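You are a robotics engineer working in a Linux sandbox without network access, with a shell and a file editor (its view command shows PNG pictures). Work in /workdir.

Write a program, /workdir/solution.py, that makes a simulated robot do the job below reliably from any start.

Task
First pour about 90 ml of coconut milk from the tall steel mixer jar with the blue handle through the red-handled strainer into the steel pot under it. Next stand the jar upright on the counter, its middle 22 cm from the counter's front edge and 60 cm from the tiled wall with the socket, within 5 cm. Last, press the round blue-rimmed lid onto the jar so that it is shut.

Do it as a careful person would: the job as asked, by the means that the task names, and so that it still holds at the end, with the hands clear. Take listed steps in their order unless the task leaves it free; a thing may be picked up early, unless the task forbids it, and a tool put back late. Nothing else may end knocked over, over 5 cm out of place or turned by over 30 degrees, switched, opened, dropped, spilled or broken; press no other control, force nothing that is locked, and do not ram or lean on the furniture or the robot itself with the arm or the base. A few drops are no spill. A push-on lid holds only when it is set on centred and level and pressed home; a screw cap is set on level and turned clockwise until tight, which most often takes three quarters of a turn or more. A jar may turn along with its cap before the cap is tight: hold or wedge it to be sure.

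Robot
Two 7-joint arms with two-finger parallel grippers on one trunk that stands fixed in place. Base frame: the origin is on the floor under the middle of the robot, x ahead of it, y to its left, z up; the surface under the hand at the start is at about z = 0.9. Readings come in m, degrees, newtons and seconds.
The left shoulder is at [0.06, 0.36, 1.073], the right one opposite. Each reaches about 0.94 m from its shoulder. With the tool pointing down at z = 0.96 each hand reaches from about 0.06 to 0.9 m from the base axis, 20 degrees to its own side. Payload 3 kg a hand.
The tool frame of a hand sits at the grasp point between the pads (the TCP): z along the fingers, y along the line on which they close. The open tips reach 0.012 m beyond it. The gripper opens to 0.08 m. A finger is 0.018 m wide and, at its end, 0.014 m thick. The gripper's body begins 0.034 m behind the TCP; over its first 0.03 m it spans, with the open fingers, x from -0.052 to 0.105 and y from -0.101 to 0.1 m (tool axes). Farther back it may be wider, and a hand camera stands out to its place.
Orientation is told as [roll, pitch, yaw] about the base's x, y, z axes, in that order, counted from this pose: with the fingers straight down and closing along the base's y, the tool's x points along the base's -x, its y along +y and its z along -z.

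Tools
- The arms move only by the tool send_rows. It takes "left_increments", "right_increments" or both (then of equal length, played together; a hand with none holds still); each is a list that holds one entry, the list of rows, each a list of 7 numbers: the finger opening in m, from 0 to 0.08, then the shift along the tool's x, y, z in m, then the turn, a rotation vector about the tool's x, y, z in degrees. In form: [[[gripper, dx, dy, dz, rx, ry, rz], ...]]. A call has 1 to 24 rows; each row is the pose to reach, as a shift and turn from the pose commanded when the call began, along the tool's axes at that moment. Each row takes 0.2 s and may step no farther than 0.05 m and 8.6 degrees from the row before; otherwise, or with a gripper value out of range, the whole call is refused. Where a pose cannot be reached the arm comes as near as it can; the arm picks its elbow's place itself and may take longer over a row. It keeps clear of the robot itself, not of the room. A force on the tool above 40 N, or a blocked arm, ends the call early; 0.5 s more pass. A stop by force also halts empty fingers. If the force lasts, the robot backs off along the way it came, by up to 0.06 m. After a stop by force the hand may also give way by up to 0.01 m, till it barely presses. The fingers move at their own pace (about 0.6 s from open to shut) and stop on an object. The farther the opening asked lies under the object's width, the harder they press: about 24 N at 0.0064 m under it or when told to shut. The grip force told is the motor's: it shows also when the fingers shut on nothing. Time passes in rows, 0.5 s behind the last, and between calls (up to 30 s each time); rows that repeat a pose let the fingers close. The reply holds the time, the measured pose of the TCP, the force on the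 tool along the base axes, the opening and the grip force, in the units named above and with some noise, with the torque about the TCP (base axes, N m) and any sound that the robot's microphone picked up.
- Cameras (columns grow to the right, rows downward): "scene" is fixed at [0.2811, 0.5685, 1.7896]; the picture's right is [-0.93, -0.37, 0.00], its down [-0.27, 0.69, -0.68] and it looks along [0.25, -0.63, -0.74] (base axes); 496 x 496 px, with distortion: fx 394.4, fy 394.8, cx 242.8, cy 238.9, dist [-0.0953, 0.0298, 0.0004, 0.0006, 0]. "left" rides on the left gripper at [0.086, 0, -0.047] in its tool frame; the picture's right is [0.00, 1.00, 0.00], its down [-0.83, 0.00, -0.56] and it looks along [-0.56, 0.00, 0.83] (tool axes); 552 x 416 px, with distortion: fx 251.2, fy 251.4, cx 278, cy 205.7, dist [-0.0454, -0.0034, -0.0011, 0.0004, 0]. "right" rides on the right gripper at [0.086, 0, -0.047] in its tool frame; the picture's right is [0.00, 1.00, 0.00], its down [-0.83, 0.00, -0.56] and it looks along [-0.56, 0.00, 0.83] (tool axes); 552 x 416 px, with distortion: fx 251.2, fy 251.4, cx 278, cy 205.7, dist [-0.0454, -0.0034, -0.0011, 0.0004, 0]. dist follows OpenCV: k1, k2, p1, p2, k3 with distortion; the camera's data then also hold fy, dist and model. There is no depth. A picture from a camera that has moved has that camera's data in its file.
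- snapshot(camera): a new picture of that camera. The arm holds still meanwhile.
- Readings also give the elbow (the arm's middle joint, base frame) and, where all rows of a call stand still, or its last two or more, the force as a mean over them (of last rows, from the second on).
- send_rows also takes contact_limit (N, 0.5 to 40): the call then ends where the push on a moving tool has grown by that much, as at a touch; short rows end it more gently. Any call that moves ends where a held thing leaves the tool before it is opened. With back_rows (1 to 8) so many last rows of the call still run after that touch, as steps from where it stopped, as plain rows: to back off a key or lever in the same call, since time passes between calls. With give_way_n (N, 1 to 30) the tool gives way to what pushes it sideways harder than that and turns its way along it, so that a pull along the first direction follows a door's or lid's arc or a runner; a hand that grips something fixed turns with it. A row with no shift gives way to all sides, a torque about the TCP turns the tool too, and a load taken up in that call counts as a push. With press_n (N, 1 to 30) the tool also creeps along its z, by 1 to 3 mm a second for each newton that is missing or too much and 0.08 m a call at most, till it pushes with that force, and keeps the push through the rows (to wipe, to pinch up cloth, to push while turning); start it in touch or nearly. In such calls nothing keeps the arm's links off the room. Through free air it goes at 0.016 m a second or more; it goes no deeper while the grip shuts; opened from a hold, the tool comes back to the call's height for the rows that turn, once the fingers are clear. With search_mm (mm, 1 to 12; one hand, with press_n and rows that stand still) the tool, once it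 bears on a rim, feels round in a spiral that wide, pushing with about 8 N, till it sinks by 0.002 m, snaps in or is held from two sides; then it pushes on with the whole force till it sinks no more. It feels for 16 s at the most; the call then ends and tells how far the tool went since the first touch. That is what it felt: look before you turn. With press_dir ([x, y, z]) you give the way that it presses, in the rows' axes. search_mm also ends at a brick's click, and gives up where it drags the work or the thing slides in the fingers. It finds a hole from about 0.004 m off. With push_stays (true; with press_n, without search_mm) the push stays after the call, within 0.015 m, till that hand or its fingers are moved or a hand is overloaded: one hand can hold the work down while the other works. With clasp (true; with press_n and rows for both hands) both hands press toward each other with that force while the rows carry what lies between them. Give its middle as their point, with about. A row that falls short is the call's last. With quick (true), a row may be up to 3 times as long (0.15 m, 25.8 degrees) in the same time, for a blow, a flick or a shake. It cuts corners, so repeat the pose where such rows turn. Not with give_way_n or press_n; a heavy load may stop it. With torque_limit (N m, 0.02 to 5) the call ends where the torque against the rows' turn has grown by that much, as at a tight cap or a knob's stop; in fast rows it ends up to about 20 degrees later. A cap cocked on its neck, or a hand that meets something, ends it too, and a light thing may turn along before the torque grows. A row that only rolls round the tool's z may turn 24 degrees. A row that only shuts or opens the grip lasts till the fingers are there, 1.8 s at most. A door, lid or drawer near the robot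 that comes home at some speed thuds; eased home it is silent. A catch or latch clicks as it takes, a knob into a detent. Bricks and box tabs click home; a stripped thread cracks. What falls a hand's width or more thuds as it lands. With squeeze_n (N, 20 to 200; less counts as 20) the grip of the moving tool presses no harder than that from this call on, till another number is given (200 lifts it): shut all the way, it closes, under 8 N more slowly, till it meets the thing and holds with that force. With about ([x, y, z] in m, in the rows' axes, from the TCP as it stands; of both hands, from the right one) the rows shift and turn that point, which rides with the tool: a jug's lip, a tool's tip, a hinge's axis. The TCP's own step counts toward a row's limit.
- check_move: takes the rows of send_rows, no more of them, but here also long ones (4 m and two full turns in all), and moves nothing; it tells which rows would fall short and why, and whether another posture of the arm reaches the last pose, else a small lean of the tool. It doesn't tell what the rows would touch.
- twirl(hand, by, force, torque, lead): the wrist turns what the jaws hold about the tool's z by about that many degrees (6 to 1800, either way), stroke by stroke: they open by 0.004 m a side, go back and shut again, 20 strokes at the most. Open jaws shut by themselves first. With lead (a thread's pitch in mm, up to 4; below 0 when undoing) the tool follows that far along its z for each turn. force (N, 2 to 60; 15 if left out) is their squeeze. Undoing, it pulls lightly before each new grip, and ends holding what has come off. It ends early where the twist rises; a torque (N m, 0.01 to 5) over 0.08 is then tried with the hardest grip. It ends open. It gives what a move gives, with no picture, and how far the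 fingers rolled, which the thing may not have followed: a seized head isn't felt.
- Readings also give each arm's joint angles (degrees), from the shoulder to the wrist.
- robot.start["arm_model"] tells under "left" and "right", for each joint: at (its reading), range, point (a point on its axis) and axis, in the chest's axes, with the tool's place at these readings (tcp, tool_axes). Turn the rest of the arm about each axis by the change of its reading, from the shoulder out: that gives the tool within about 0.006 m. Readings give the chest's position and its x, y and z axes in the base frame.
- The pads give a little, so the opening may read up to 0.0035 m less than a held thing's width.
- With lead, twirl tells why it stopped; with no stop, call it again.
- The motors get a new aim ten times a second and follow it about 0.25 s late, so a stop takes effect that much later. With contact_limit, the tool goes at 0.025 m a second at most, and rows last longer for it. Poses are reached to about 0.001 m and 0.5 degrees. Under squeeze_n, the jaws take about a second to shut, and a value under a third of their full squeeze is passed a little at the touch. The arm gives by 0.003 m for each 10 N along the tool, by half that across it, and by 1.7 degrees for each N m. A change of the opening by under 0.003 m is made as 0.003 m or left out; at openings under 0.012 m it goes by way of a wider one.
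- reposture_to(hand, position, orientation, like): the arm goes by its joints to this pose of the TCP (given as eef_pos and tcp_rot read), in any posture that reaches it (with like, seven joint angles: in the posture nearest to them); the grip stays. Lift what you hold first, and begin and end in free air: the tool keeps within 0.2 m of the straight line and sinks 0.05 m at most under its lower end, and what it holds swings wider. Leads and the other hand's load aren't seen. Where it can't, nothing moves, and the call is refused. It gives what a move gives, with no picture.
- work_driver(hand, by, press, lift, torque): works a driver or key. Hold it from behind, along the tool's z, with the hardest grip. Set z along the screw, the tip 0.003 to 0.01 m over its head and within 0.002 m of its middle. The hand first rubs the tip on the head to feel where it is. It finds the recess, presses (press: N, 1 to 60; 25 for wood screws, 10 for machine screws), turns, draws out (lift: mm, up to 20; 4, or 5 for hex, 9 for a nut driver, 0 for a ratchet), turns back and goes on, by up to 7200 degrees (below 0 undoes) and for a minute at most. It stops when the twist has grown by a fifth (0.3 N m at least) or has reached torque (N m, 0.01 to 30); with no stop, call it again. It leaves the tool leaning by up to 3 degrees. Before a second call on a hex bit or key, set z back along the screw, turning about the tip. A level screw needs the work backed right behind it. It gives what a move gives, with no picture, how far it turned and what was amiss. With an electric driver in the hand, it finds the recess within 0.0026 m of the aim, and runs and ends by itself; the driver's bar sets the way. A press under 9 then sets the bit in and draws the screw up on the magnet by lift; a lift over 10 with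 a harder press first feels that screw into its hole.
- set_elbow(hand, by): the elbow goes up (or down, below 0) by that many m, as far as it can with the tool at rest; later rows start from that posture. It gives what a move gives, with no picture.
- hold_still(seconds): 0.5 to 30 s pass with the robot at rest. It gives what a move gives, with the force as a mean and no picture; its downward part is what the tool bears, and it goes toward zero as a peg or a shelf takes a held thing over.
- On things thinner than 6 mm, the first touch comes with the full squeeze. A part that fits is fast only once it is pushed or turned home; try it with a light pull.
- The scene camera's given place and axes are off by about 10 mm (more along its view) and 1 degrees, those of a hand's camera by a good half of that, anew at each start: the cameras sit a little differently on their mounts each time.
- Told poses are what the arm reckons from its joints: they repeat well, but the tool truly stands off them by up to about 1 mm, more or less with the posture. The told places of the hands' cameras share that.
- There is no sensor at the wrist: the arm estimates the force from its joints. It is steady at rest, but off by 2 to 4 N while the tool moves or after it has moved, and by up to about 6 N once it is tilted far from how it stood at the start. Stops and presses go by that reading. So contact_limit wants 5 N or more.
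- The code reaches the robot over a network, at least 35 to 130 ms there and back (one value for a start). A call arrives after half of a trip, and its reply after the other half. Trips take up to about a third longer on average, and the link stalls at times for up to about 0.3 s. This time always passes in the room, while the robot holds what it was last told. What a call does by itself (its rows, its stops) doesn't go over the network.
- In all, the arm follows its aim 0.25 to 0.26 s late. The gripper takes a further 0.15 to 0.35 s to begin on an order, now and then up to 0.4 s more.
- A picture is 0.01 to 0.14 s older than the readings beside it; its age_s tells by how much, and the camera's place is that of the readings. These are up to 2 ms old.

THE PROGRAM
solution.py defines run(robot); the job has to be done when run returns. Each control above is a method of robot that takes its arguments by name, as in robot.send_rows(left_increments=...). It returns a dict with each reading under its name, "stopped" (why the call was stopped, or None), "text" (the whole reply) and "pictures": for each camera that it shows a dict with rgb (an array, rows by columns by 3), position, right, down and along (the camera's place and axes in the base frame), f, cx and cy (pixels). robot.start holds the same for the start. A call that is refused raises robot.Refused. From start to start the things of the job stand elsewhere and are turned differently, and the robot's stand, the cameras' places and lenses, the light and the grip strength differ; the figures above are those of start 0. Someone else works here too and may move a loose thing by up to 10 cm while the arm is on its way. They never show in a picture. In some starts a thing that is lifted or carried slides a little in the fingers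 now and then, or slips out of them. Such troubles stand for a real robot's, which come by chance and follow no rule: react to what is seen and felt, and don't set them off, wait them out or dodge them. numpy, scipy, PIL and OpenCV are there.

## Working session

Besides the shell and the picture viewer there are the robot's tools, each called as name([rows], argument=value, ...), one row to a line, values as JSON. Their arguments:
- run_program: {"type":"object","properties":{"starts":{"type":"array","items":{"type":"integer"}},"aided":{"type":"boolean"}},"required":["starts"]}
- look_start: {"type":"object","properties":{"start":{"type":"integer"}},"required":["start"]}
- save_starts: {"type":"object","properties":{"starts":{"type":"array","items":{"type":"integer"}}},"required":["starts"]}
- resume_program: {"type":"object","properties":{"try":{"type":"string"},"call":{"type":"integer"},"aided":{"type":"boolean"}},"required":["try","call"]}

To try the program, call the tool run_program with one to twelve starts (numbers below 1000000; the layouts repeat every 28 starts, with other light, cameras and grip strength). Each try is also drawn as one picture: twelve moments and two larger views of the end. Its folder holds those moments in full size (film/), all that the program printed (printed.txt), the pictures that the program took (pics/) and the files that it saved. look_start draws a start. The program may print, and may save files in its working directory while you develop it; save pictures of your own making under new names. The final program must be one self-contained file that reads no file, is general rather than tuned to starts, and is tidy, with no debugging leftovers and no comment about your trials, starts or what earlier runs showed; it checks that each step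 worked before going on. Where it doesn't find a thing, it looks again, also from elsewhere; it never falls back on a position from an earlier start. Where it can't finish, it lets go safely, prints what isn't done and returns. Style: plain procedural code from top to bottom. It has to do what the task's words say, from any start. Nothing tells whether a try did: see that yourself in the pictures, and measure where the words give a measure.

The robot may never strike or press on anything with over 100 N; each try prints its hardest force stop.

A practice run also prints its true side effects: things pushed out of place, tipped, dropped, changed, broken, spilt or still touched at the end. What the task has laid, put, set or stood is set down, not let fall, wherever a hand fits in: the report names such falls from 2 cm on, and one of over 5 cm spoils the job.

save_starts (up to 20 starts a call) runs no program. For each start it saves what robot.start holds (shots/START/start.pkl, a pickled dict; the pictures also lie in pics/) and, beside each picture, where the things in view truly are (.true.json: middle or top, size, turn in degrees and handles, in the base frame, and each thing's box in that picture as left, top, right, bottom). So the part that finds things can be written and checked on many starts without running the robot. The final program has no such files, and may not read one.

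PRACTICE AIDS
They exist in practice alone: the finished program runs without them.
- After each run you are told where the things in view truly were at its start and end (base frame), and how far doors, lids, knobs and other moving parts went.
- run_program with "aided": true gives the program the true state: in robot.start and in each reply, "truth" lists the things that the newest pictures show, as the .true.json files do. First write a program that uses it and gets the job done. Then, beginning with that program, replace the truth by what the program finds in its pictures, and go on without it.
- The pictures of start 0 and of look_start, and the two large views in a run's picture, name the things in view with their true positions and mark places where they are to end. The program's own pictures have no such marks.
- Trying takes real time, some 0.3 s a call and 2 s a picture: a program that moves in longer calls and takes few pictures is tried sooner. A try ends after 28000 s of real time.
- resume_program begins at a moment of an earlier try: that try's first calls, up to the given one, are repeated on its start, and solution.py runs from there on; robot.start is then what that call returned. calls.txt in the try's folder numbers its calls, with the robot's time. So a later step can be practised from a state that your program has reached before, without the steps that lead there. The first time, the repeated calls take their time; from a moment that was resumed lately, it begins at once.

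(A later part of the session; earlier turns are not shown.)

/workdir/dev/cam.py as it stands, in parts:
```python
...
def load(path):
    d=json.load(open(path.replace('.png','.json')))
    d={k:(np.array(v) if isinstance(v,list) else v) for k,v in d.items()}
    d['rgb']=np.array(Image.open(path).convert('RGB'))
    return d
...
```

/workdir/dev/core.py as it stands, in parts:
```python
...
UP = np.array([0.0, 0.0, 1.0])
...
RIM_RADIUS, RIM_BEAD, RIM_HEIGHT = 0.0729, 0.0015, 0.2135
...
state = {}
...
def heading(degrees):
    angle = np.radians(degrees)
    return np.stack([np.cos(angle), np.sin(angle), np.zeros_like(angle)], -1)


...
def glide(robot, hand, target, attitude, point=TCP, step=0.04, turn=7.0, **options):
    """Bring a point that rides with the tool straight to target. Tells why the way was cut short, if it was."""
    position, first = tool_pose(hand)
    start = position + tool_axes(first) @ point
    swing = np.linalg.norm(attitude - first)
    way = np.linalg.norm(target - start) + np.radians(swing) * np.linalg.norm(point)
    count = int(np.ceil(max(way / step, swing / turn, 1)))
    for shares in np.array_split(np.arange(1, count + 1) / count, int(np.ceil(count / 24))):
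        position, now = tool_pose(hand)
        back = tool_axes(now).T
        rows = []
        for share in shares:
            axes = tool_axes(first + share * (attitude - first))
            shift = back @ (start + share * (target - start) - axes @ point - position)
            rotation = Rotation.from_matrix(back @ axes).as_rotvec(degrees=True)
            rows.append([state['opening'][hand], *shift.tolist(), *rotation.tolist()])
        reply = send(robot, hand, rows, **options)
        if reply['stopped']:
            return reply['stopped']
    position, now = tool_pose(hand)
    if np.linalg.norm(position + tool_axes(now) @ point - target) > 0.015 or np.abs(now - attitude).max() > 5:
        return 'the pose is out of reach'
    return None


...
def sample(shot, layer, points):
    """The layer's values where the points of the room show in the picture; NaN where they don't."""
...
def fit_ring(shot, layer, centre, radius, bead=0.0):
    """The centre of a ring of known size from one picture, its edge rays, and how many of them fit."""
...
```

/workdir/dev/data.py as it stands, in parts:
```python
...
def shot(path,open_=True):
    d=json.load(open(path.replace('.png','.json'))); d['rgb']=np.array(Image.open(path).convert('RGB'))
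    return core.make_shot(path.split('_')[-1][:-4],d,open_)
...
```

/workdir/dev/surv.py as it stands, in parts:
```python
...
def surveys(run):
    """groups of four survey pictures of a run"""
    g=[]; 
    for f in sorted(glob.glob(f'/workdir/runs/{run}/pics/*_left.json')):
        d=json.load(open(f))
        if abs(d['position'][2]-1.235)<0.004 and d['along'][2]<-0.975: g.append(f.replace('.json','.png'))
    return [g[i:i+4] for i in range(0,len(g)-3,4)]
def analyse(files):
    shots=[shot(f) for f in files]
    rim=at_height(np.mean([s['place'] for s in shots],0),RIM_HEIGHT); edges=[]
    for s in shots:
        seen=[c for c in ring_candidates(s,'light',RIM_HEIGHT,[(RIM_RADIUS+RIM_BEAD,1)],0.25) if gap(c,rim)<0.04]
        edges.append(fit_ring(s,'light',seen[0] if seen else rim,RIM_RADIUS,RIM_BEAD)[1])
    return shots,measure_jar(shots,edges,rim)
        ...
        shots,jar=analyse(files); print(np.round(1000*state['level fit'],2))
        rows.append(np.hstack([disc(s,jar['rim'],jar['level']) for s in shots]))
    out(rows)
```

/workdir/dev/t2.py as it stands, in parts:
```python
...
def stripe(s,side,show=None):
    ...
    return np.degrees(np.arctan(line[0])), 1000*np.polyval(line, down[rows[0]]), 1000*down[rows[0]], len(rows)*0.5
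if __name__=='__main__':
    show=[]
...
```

```bash
cd /workdir; cat runs/019_start2/log.txt; echo; tail -22 runs/019_start19/log.txt; echo; grep -v read_stripe runs/019_start39/log.txt | cut -c1-260 | head -70
```

```text
11 park_by_wall [[0.3794, -0.7052, 0.9], [0.0091, -1.0, 0.0]]
17 find ('jar', [0.43, 0.022, 1.1135])
34 milk_level 0.0585
34 survey_jar ({'rim': [0.43709, 0.01738, 1.1135], 'bearing': 251.54784, 'level': 0.05855}, [1.3, 6.1, -3.4, -6.8, -3.3, 3.1])
44 find_goal [0.4293, -0.1048, 0.9]
53 find ('pot with the strainer', [0.812, 0.16, 1.0])
64 fit_ring ([-0.1, 0.5, -0.7], 111)
69 read_stripe (-0.44, [15.1, -2.0], 0.0799, [-198.6, 0.2, 0.2])
73 send ('stopped in row 7 (left hand): the held thing left the tool; the commanded pose is now the measured one', None, [0.407, -0.0733, 1.1135], 0.0098, [])
73 read_stripe (-3.84, [42.7, 37.0], 0.0098, [-198.4, 0.2, 0.1])
73 take_jar {'side': 1, 'bearing': -108.4522, 'upright': -0.2406, 'lean': -3.5975, 'stripe': [0.0427, 0.037]}
75 send ('stopped in row 6 (left hand): the held thing left the tool; the commanded pose is now the measured one', None, [0.4161, -0.0454, 1.2409], 0.0, [])
75 read_stripe None
105 find RAISED Trouble('the jar is nowhere to be seen')

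84 read_stripe (2.65, [17.7, 1.0], 0.057, [-111.8, 0.1, 72.2])
88 read_stripe (2.54, [17.7, 1.0], 0.057, [-111.8, 0.3, 74.0])
91 read_stripe (2.42, [17.7, 1.0], 0.057, [-111.7, 0.3, 74.8])
93 read_stripe (2.42, [17.7, 1.0], 0.057, [-111.7, 0.3, 74.8])
95 read_stripe (2.34, [17.8, 1.5], 0.057, [-111.7, 0.2, 75.4])
100 read_stripe (2.33, [17.8, 1.5], 0.057, [-111.7, 0.2, 75.4])
104 read_stripe (2.33, [17.8, 1.5], 0.057, [-111.7, 0.2, 75.4])
109 read_stripe (2.35, [17.7, 1.5], 0.057, [-111.7, 0.2, 75.4])
109 tilt_to (True, 'goal 77.36 got 77.65', {'side': 1, 'bearing': 0.156, 'upright': 0.101, 'lean': 2.246, 'stripe': [0.018, 0.002]}, [18.5, 35.5, -3.5, 75.7, -43.7, -9.2, -46.4])
110 read_stripe (2.07, [17.8, 1.5], 0.057, [-111.4, -0.2, 69.9])
115 read_stripe (1.81, [17.8, 1.5], 0.057, [-111.7, 0.1, 67.0])
117 read_stripe (1.78, [17.8, 1.5], 0.057, [-111.9, 0.0, 65.5])
121 read_stripe (1.89, [17.6, 1.5], 0.057, [-111.5, 0.1, 28.9])
121 pour True
128 read_stripe (4.21, [17.6, 2.0], 0.057, [-50.0, 0.4, -1.8])
131 read_stripe (4.72, [17.6, 2.0], 0.057, [-49.7, -0.5, -4.1])
134 send ("stopped in row 11 (left hand): the force on the tool changed by as much as was asked; the commanded pose now lies on the row's line, as far along as the tool got", None, [0.4978, -0.1506, 1.0898], 0.057, ['contact_limit'])
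134 read_stripe (4.7, [17.7, 2.0], 0.057, [-50.0, -0.1, -5.0])
134 put_jar True
141 find ('jar', [0.426, -0.212, 1.1135])
143 glide ('the pose is out of reach', [0.4622, -0.2546, 1.235], [-150.0, 24.0, 0.0], [[0.364, -0.203, 1.253], [-74.3, 12.2, -0.2]], [48.4, 45.6, 48.2, 26.6, -36.7, 126.4, -4.9])
143 survey_jar RAISED Trouble('the pose is out of reach')

8 park_by_wall [[0.3844, -0.6874, 0.9], [0.0109, -0.9999, 0.0]]
14 find ('jar', [0.394, -0.002, 1.1135])
29 milk_level 0.0594
29 survey_jar ({'rim': [0.39357, -0.00052, 1.1135], 'bearing': 307.55436, 'level': 0.05935}, [-1.8, -3.3, 8.8, 8.4, 3.2, -1.5])
38 find_goal [0.4269, -0.0869, 0.9]
47 find ('pot with the strainer', [0.81, 0.16, 1.0])
55 fit_ring ([-0.7, 0.3, -0.7], 77)
60 take_jar None
68 find ('jar', [0.392, 0.0, 1.1135])
83 milk_level 0.0594
83 survey_jar ({'rim': [0.39352, -0.00046, 1.1135], 'bearing': 307.46103, 'level': 0.05936}, [-2.0, -3.1, 8.8, 9.3, 4.1, -0.9])
96 find ('pot with the strainer', [0.81, 0.16, 1.0])
104 fit_ring ([-1.6, 0.3, -2.3], 74)
109 take_jar None
117 find ('jar', [0.392, 0.0, 1.1135])
131 milk_level 0.0593
131 survey_jar ({'rim': [0.39349, -0.00058, 1.1135], 'bearing': 307.4435, 'level': 0.05933}, [-1.7, -3.4, 8.9, 7.6, 2.6, 0.6])
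144 find ('pot with the strainer', [0.812, 0.16, 1.0])
152 fit_ring ([-1.0, 0.4, -1.9], 79)
163 take_jar {'side': 1, 'bearing': -52.5565, 'upright': 0.4837, 'lean': 2.7546, 'stripe': [0.0184, 0.0]}
209 tilt_to (True, 'goal 79.10 got 79.16', {'side': 1, 'bearing': -52.556, 'upright': 0.484, 'lean': 2.261, 'stripe': [0.018, 0.002]}, [27.4, 30.6, -25.3, 86.5, -41.3, -17.8, -39.5])
222 pour True
234 send ("stopped in row 10 (left hand): the force on the tool changed by as much as was asked; the commanded pose now lies on the row's line, as far along as the tool got", None, [0.49, -0.0336, 1.0874], 0.057, ['contact_limit'])
234 put_jar True
240 find ('jar', [0.418, -0.094, 1.1135])
255 milk_level 0.053
255 survey_jar ({'rim': [0.41905, -0.09363, 1.1135], 'bearing': 39.68432, 'level': 0.05301}, [-1.9, -3.1, 9.0, 9.6, 3.2, -0.4])
268 find ('pot with the strainer', [0.81, 0.16, 1.0])
275 fit_ring ([-0.3, -0.4, 0.1], 75)
280 take_jar None
288 find ('jar', [0.418, -0.094, 1.1135])
302 milk_level 0.053
302 survey_jar ({'rim': [0.41928, -0.09368, 1.1135], 'bearing': 39.60266, 'level': 0.05304}, [-1.9, -3.2, 9.0, 10.7, 3.8, 0.7])
317 find ('pot with the strainer', [0.81, 0.16, 1.0])
322 fit_ring ([-0.7, -0.2, -0.5], 78)
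328 take_jar None
334 find ('jar', [0.418, -0.094, 1.1135])
350 milk_level 0.0531
350 survey_jar ({'rim': [0.41902, -0.09364, 1.1135], 'bearing': 39.85315, 'level': 0.05315}, [-1.9, -3.3, 9.0, 8.3, 3.8, -1.5])
362 find ('lid', [0.358, 0.198, 0.912])
366 fit_lid [[0.3577, 0.2007, 0.92], [-0.7, 0.6, 0.0]]
369 fit_lid [[0.3585, 0.2007, 0.9122], [-0.7, -0.2, 0.0]]
376 take_lid [0.3585, 0.2007, 0.912]
377 fit_lid [[0.3578, 0.2002, 0.9408], [-0.4, -0.4, 0.0]]
377 held_lid [[-0.0, -0.0006, 0.03], [-44.9003, 0.6608, -0.0424]]
379 bring_lid 0.2569
380 fit_lid [[0.3571, 0.1975, 1.168], [-0.2, -0.2, 0.0]]
380 held_lid [[0.0002, -0.0014, 0.0306], [-44.9998, 0.7065, -0.0786]]
384 bring_lid 0.256
385 fit_lid [[0.4193, -0.0924, 1.1683], [-0.2, 0.5, 0.0]]
385 held_lid [[0.0001, -0.0003, 0.0303], [-45.2941, 0.5577, 0.4966]]
386 bring_lid 0.2251
388 fit_lid [[0.419, -0.0938, 1.1372], [0.2, 0.2, 0.0]]
388 held_lid [[0.0001, -0.0002, 0.0303], [-45.2997, 0.4482, 0.5289]]
391 send ("stopped in row 12 (left hand): the force on the tool changed by as much as was asked; the commanded pose now lies on the row's line, as far along as the tool got", None, [0.4193, -0.0938, 1.1504], 0.0338, ['contact_limit'])
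391 bring_lid 0.2081
393 send (None, None, [0.4191, -0.0939, 1.1497], 0.0335, ['press_n', 'press_dir'])
396 send (None, 'snap', [0.4193, -0.0937, 1.1488], 0.0338, ['press_n', 'press_dir'])
396 seat_lid True
403 find ('lid', [0.418, -0.094, 1.119])
```

View /workdir/runs/019_start2/film.png

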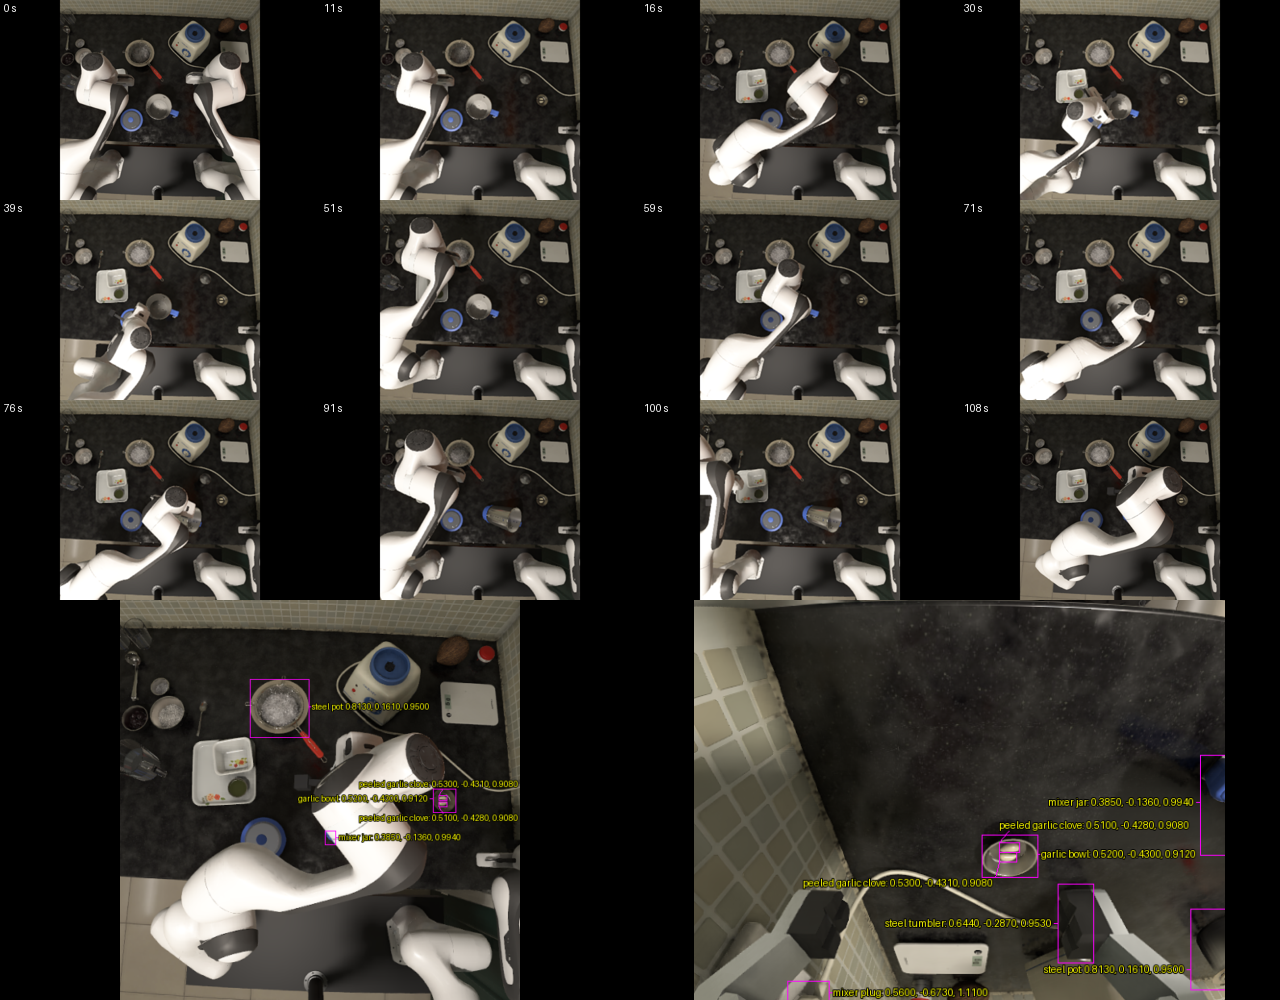

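```bash
cd /workdir; grep -B1 "take_jar None" runs/019_start39/log.txt | cut -c1-200; grep -n -B6 -A8 "force" runs/019_start26/log.txt | grep -v "as much as" | grep -B6 -A8 "40\b.*N\|above" | cut -c1-330 | head -40; cd dev; sed -i 's/print(np.round(1000\*state\[.level fit.\],2))/print(jar and round(1000*jar["level"],2))/' surv.py; sed -i "s/jar\['rim'\],jar\['level'\]) for s in shots/jar['rim'],0.053,res=0.0004) for s in shots/" surv.py;  python3 surv.py 019_start26
```

```text
60 read_stripe (0.38, [15.2, 8.0], 0.08, [-142.6, -0.1, 0.2])
60 take_jar None
--
109 read_stripe (0.52, [14.9, 8.0], 0.08, [-142.5, 0.2, -0.1])
109 take_jar None
--
280 read_stripe (0.48, [15.5, 10.5], 0.08, [-50.4, 0.0, 0.1])
280 take_jar None
--
328 read_stripe (0.87, [14.9, 7.0], 0.08, [-50.8, -0.1, -0.1])
328 take_jar None
174-660 find ('jar', [0.422, -0.104, 1.1135])
175-676 milk_level 0.0563
176-676 survey_jar ({'rim': [0.42358, -0.10298, 1.1135], 'bearing': 40.20432, 'level': 0.05633}, [3.3, -6.6, 8.8, -3.5, 2.3, -2.1])
177-688 find ('lid', [0.36, 0.2, 0.912])
178-691 fit_lid [[0.3585, 0.2011, 0.9184], [-0.7, -0.5, 0.0]]
179-694 fit_lid [[0.3589, 0.2011, 0.9118], [-1.0, -0.6, 0.0]]
180:698 send ('stopped in row 1 (left hand): the force on the tool passed its limit at 40 N (the readings are from after the stop); the commanded pose is now the measured one', None, [0.3584, 0.2014, 0.9408], 0.0359, [])
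181-700 take_lid [0.3589, 0.2011, 0.912]
182-701 fit_lid [[0.3596, 0.2004, 0.9388], [-0.8, -0.9, 0.0]]
183-701 held_lid [[-0.0009, -0.0002, 0.032], [-45.0001, 1.1065, 0.0884]]
184-703 bring_lid 0.2567
185-704 fit_lid [[0.3599, 0.199, 1.1686], [-0.1, -0.1, 0.0]]
186-704 held_lid [[-0.001, -0.0007, 0.0324], [-45.1003, 1.222, 0.0832]]
187-707 bring_lid 0.2569
188-708 fit_lid [[0.4249, -0.102, 1.1688], [-0.1, 1.0, 0.0]]
58.99
59.15
59.45
58.44
56.29
54.77
52.93
56.33
```

View /workdir/dev/z0.png

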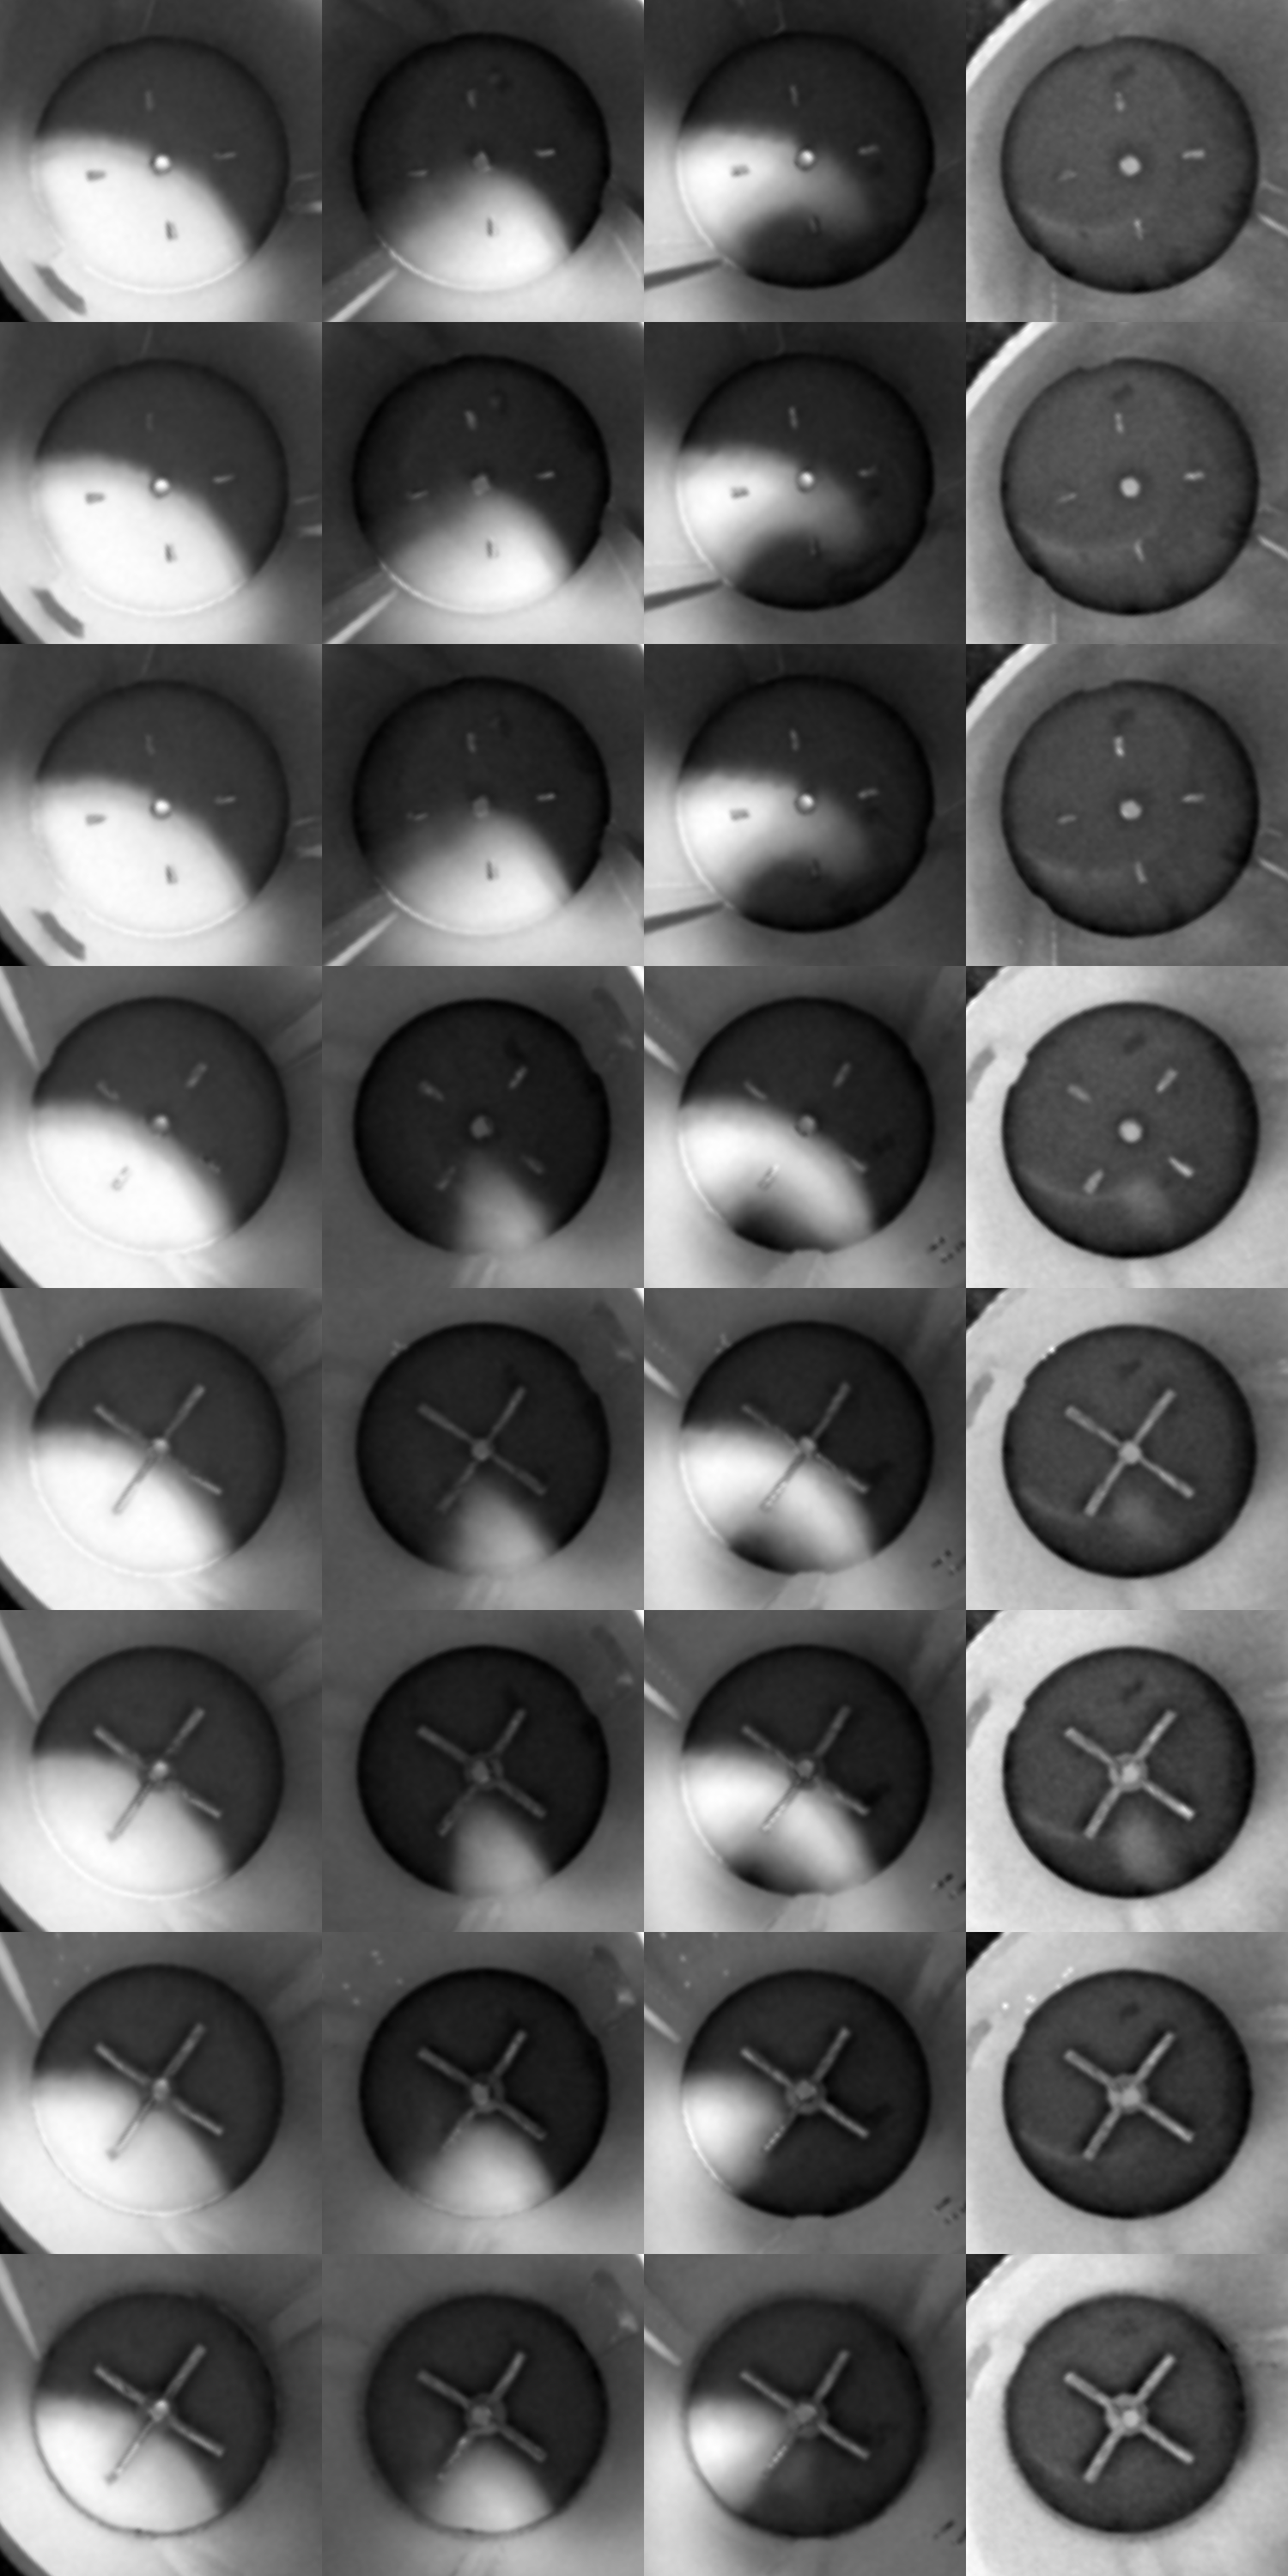

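```bash
cd /workdir; for s in 7 22 26; do echo "== $s"; grep "take_jar\|tilt_to\|survey_jar\|held thing" runs/019_start$s/log.txt | sed -e "s/'side': 1, //; s/'rim': //; s/'bearing'/b/; s/(left hand).*one//" | cut -c1-200; done; cd dev; cat > t3.py <<'E'
from core import *; from data import *; from plot import *; import glob,sys,json
from t2 import stripe
def held(run):
    L=[]
    for f in sorted(glob.glob(f'/workdir/runs/{run}/pics/*_left.png')):
        d=json.load(open(f[:-3]+'json'))
        if abs(d['position'][2]-1.130)<0.003 and abs(d['right'][2])<0.02: L.append(('pre',f))
        elif d['right'][2]>0.955: L.append(('pour',f))
    return [x for i,x in enumerate(L) if x[0]=='pre' or i==len(L)-1 or L[i+1][0]=='pre']
if __name__=='__main__':
    ims=[]
    for run in sys.argv[1:]:
        for k,f in held(run)[:12]:
            show=[]; r=stripe(shot(f,k=='pre'),1,show)
            if not r: continue
            b,l,_,_=show[0]
            im=np.vstack([np.dstack([np.clip(b*200+60,0,255)]*3).astype(np.uint8)[100:200],np.dstack([np.clip(np.nan_to_num(np.exp(l))/2.5,0,255)]*3).astype(np.uint8)[100:200]]).copy()
            cv2.putText(im,f"{run[9:]} {f[-12:-9]} {k} {r[0]:.2f} {r[3]}",(2,12),0,0.45,(255,255,0)); ims.append(im)
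    ims=ims[:len(ims)//4*4]
    out(ims,cols=4)
E
python3 t3.py 019_start39 019_start26 019_start7
```

```text
== 7
29 survey_jar ({[0.41144, 0.01904, 1.1135], b: 200.55558, 'level': 0.05974}, [-2.3, 4.9, 1.5, 6.1, -5.1, 8.2])
55 take_jar {'side': -1, b: -159.4444, 'upright': 0.256, 'lean': 3.7021, 'stripe': [0.0182, -0.001]}
87 survey_jar ({[0.41093, 0.01907, 1.1135], b: 249.60235, 'level': 0.05973}, [-2.3, 4.6, 1.6, 3.0, -4.6, 7.2])
120 take_jar {b: -110.3977, 'upright': 0.145, 'lean': 3.6229, 'stripe': [0.0175, -0.0025]}
164 tilt_to (True, 'goal 76.53 got 76.85', {b: -110.398, 'upright': 0.145, 'lean': 1.746, 'stripe': [0.018, 0.0]}, [-33.9, 49.9, 68.4, 77.7, -112.4, 18.6, -20.0])
208 survey_jar ({[0.41911, -0.10078, 1.1135], b: 39.09858, 'level': 0.05837}, [-2.4, 4.6, 1.7, 4.6, -5.3, 7.5])
235 take_jar {b: 39.0986, 'upright': 0.1665, 'lean': 3.5411, 'stripe': [0.0179, -0.0005]}
280 tilt_to (True, 'goal 77.73 got 77.78', {b: 39.099, 'upright': 0.166, 'lean': 1.48, 'stripe': [0.018, 0.002]}, [25.5, 31.1, -24.2, 83.8, -49.5, -16.8, -31.7])
326 survey_jar ({[0.42229, -0.10436, 1.1135], b: 40.69081, 'level': 0.05601}, [-2.6, 5.0, 1.7, 5.1, -3.9, 5.8])
353 take_jar {b: 40.6908, 'upright': 0.3278, 'lean': 3.01, 'stripe': [0.0176, -0.001]}
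395 tilt_to (True, 'goal 78.93 got 78.82', {b: 40.691, 'upright': 0.328, 'lean': 1.421, 'stripe': [0.018, 0.001]}, [-36.7, 52.1, 72.4, 79.8, -122.2, 19.8, -13.6])
440 survey_jar ({[0.42163, -0.1028, 1.1135], b: 39.88674, 'level': 0.05336}, [-2.4, 5.1, 1.7, 5.6, -5.1, 6.3])
470 take_jar {b: 39.8867, 'upright': 0.142, 'lean': 2.5482, 'stripe': [0.0181, -0.001]}
517 tilt_to (True, 'goal 80.13 got 80.42', {b: 39.887, 'upright': 0.142, 'lean': 2.022, 'stripe': [0.018, 0.0]}, [35.0, 33.9, -37.9, 85.2, -45.0, -22.2, -29.2])
562 survey_jar ({[0.42179, -0.10185, 1.1135], b: 40.43313, 'level': 0.05273}, [-2.3, 4.7, 1.6, 4.9, -5.3, 6.9])
590 take_jar {b: 40.4331, 'upright': 0.1948, 'lean': 2.0219, 'stripe': [0.0182, -0.001]}
635 tilt_to (True, 'goal 81.33 got 81.39', {b: 40.433, 'upright': 0.195, 'lean': 2.093, 'stripe': [0.018, 0.0]}, [37.2, 34.2, -40.0, 87.1, -40.2, -24.0, -33.0])
683 survey_jar ({[0.42215, -0.10376, 1.1135], b: 40.27449, 'level': 0.04817}, [-2.2, 4.6, 1.7, 4.0, -4.3, 6.7])
== 22
30 survey_jar (None, [0.0, 0.0, 0.0, 0.0, 0.0, 0.0])
54 survey_jar (None, [0.0, 0.0, 0.0, 0.0, 0.0, 0.0])
79 survey_jar ({[0.4508, 0.03356, 1.1135], b: 32.41981, 'level': 0.05757}, [3.3, 5.2, 8.1, 1.6, -1.4, -6.9])
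113 take_jar {b: 32.4198, 'upright': 0.0629, 'lean': 3.8478, 'stripe': [0.0181, -0.0015]}
172 tilt_to (True, 'goal 77.52 got 77.79', {b: 32.42, 'upright': 0.063, 'lean': 0.287, 'stripe': [0.019, 0.005]}, [12.8, 37.0, -11.9, 74.9, -41.7, -12.8, -43.5])
217 survey_jar ({[0.47307, -0.05233, 1.1135], b: 39.77088, 'level': 0.05687}, [3.1, 5.2, 8.3, 1.4, 0.2, -7.3])
246 take_jar {b: 39.7709, 'upright': 0.2075, 'lean': 2.8691, 'stripe': [0.0184, -0.0005]}
292 tilt_to (True, 'goal 78.72 got 78.73', {b: 39.771, 'upright': 0.207, 'lean': 2.033, 'stripe': [0.018, 0.002]}, [-3.6, 38.9, 11.0, 66.1, -81.5, -3.9, -16.6])
339 survey_jar ({[0.47362, -0.05227, 1.1135], b: 40.33199, 'level': 0.05465}, [3.4, 5.4, 7.7, 2.9, -2.4, -8.0])
368 take_jar {b: 40.332, 'upright': 0.0798, 'lean': 3.3626, 'stripe': [0.0184, -0.0015]}
417 tilt_to (True, 'goal 79.92 got 80.18', {b: 40.332, 'upright': 0.08, 'lean': -1.016, 'stripe': [0.019, 0.009]}, [1.0, 39.4, 5.5, 56.3, -128.8, -5.6, 34.9])
463 survey_jar ({[0.4733, -0.05188, 1.1135], b: 39.77381, 'level': 0.05299}, [3.5, 5.6, 7.6, 3.2, -3.5, -7.5])
492 take_jar {b: 39.7738, 'upright': 0.0298, 'lean': 2.0836, 'stripe': [0.0188, -0.0015]}
549 tilt_to (True, 'goal 81.12 got 81.58', {b: 39.774, 'upright': 0.03, 'lean': -0.32, 'stripe': [0.019, 0.003]}, [-1.9, 37.6, 10.7, 58.6, -135.4, -3.8, 38.6])
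596 survey_jar ({[0.47141, -0.05127, 1.1135], b: 39.71029, 'level': 0.04922}, [3.2, 4.8, 7.8, -1.3, -1.8, -6.9])
626 take_jar {b: 39.7103, 'upright': 0.1039, 'lean': 1.4322, 'stripe': [0.0188, -0.001]}
671 tilt_to (True, 'goal 82.32 got 82.38', {b: 39.71, 'upright': 0.104, 'lean': 0.077, 'stripe': [0.019, 0.008]}, [-37.3, 56.7, 73.2, 73.5, -132.7, 19.6, -8.5])
716 survey_jar ({[0.47261, -0.05152, 1.1135], b: 39.85345, 'level': 0.0446}, [3.1, 5.4, 8.4, 2.3, 0.3, -8.3])
== 26
29 survey_jar (None, [0.0, 0.0, 0.0, 0.0, 0.0, 0.0])
52 survey_jar (None, [0.0, 0.0, 0.0, 0.0, 0.0, 0.0])
75 survey_jar ({[0.39362, -0.0214, 1.1135], b: 354.65222, 'level': 0.05943}, [3.3, -6.5, 8.8, -2.6, 2.6, -4.9])
107 take_jar {b: -5.3478, 'upright': 0.0696, 'lean': 0.1727, 'stripe': [0.0191, -0.002]}
148 tilt_to (True, 'goal 76.66 got 76.78', {b: -5.348, 'upright': 0.07, 'lean': 0.381, 'stripe': [0.019, -0.001]}, [22.5, 32.6, -20.1, 81.2, -48.8, -15.5, -34.1])
195 survey_jar ({[0.42366, -0.10216, 1.1135], b: 38.75494, 'level': 0.05844}, [3.1, -6.2, 7.8, -3.9, 2.1, -3.5])
223 take_jar {b: 38.7549, 'upright': 0.059, 'lean': -0.0307, 'stripe': [0.0193, -0.0025]}
271 tilt_to (True, 'goal 77.86 got 78.17', {b: 38.755, 'upright': 0.059, 'lean': 0.074, 'stripe': [0.019, -0.002]}, [-34.0, 49.3, 67.4, 77.8, -122.3, 17.0, -9.6])
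316 survey_jar ({[0.4237, -0.10134, 1.1135], b: 40.10838, 'level': 0.05629}, [3.0, -6.2, 7.7, -2.8, 3.1, -2.6])
344 take_jar {b: 40.1084, 'upright': 0.0841, 'lean': -0.0545, 'stripe': [0.0192, -0.0015]}
388 tilt_to (True, 'goal 79.06 got 79.32', {b: 40.108, 'upright': 0.084, 'lean': 0.022, 'stripe': [0.019, -0.001]}, [-38.3, 56.5, 77.4, 80.7, -129.1, 22.5, -12.4])
434 survey_jar ({[0.42429, -0.10149, 1.1135], b: 39.90291, 'level': 0.05477}, [2.9, -6.3, 8.0, -3.4, 4.5, -3.7])
463 take_jar {b: 39.9029, 'upright': 0.0008, 'lean': -0.0739, 'stripe': [0.0192, -0.0015]}
511 tilt_to (True, 'goal 80.26 got 80.52', {b: 39.903, 'upright': 0.001, 'lean': 0.021, 'stripe': [0.019, -0.001]}, [24.4, 30.6, -16.2, 91.2, -14.6, -22.6, -69.0])
558 survey_jar ({[0.42453, -0.10212, 1.1135], b: 40.12055, 'level': 0.05293}, [3.1, -6.6, 8.7, -2.6, 2.9, -3.0])
586 take_jar {b: 40.1206, 'upright': -0.041, 'lean': -0.0028, 'stripe': [0.0193, 0.0]}
630 tilt_to (True, 'goal 81.46 got 81.52', {b: 40.121, 'upright': -0.041, 'lean': -0.079, 'stripe': [0.019, 0.0]}, [14.5, 29.5, 0.4, 93.1, 0.1, -24.2, -90.3])
676 survey_jar ({[0.42358, -0.10298, 1.1135], b: 40.20432, 'level': 0.05633}, [3.3, -6.6, 8.8, -3.5, 2.3, -2.1])
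```

View /workdir/dev/z0.png

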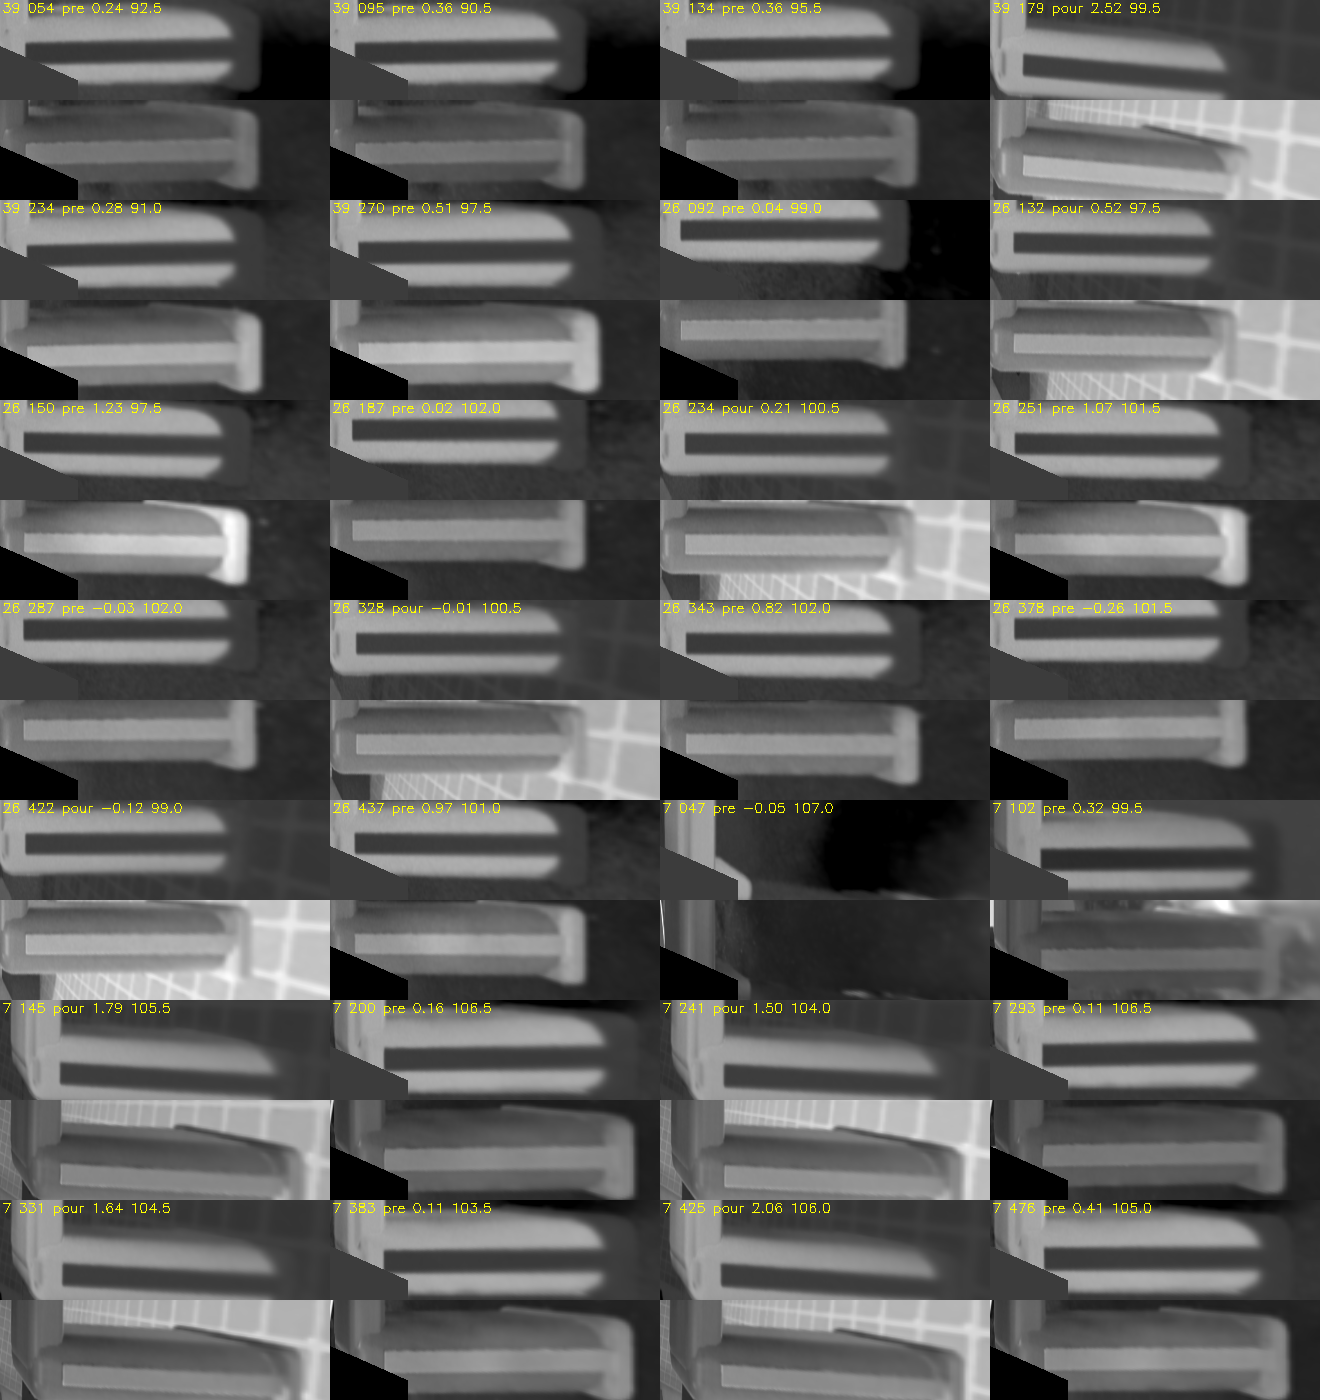

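```bash
cd /workdir/dev; cat > t4.py <<'E'
from surv import *
import pickle
D=[('018_start3',[None,None,79.16,79.26,79.26,None]),('019_start7',[None,None,76.85,77.78,78.82,80.42,81.39]),('019_start22',[None,None,None,77.79,78.73,80.18,81.58,82.38]),('019_start26',[None,None,None,76.78,78.17,79.32,80.52,81.52]),('019_start39',[None,None,None,79.16,None,None]),('017_start14',[None,None,82.03,87.8])]
R=[]
for run,th in D:
    state['mount']['left']=np.zeros(6)
    for files,t in zip(surveys(run),th):
        shots,jar=analyse(files)
        R.append((run,t,files,jar,state['mount']['left'].copy()))
pickle.dump(R,open('levels.pkl','wb'))
E
python3 t4.py; cat > t5.py <<'E'
from surv import *
import pickle
R=[r for r in pickle.load(open('levels.pkl','rb')) if r[1] and r[1]>77.5 and r[3]]; R.sort(key=lambda r:r[1]); ims=[]
for run,t,files,jar,m in R:
    state['mount']['left']=m; s=shot(files[3]); c=fit_ring(s,'light',jar['rim'],RIM_RADIUS,RIM_BEAD)[0]+(0.055-RIM_HEIGHT)*UP
    g=np.arange(-0.065,0.065,0.00045); X,Y=np.meshgrid(g,g,indexing='ij'); b=jar['bearing']
    o=np.exp(sample(s,'light',c+X[...,None]*heading(b)+Y[...,None]*heading(b+90))); o=np.clip(np.nan_to_num(o/np.nanmedian(o))*110,0,255)
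    im=np.dstack([o]*3).astype(np.uint8).copy(); cv2.putText(im,f"{run[9:]}: {t} -> {1000*jar['level']:.1f}",(2,14),0,0.5,(255,0,0),2); ims.append(im)
ims+=[ims[0]*0]*(-len(ims)%5); out(ims,cols=5)
E
python3 t5.py
```

```text
(no output)
```

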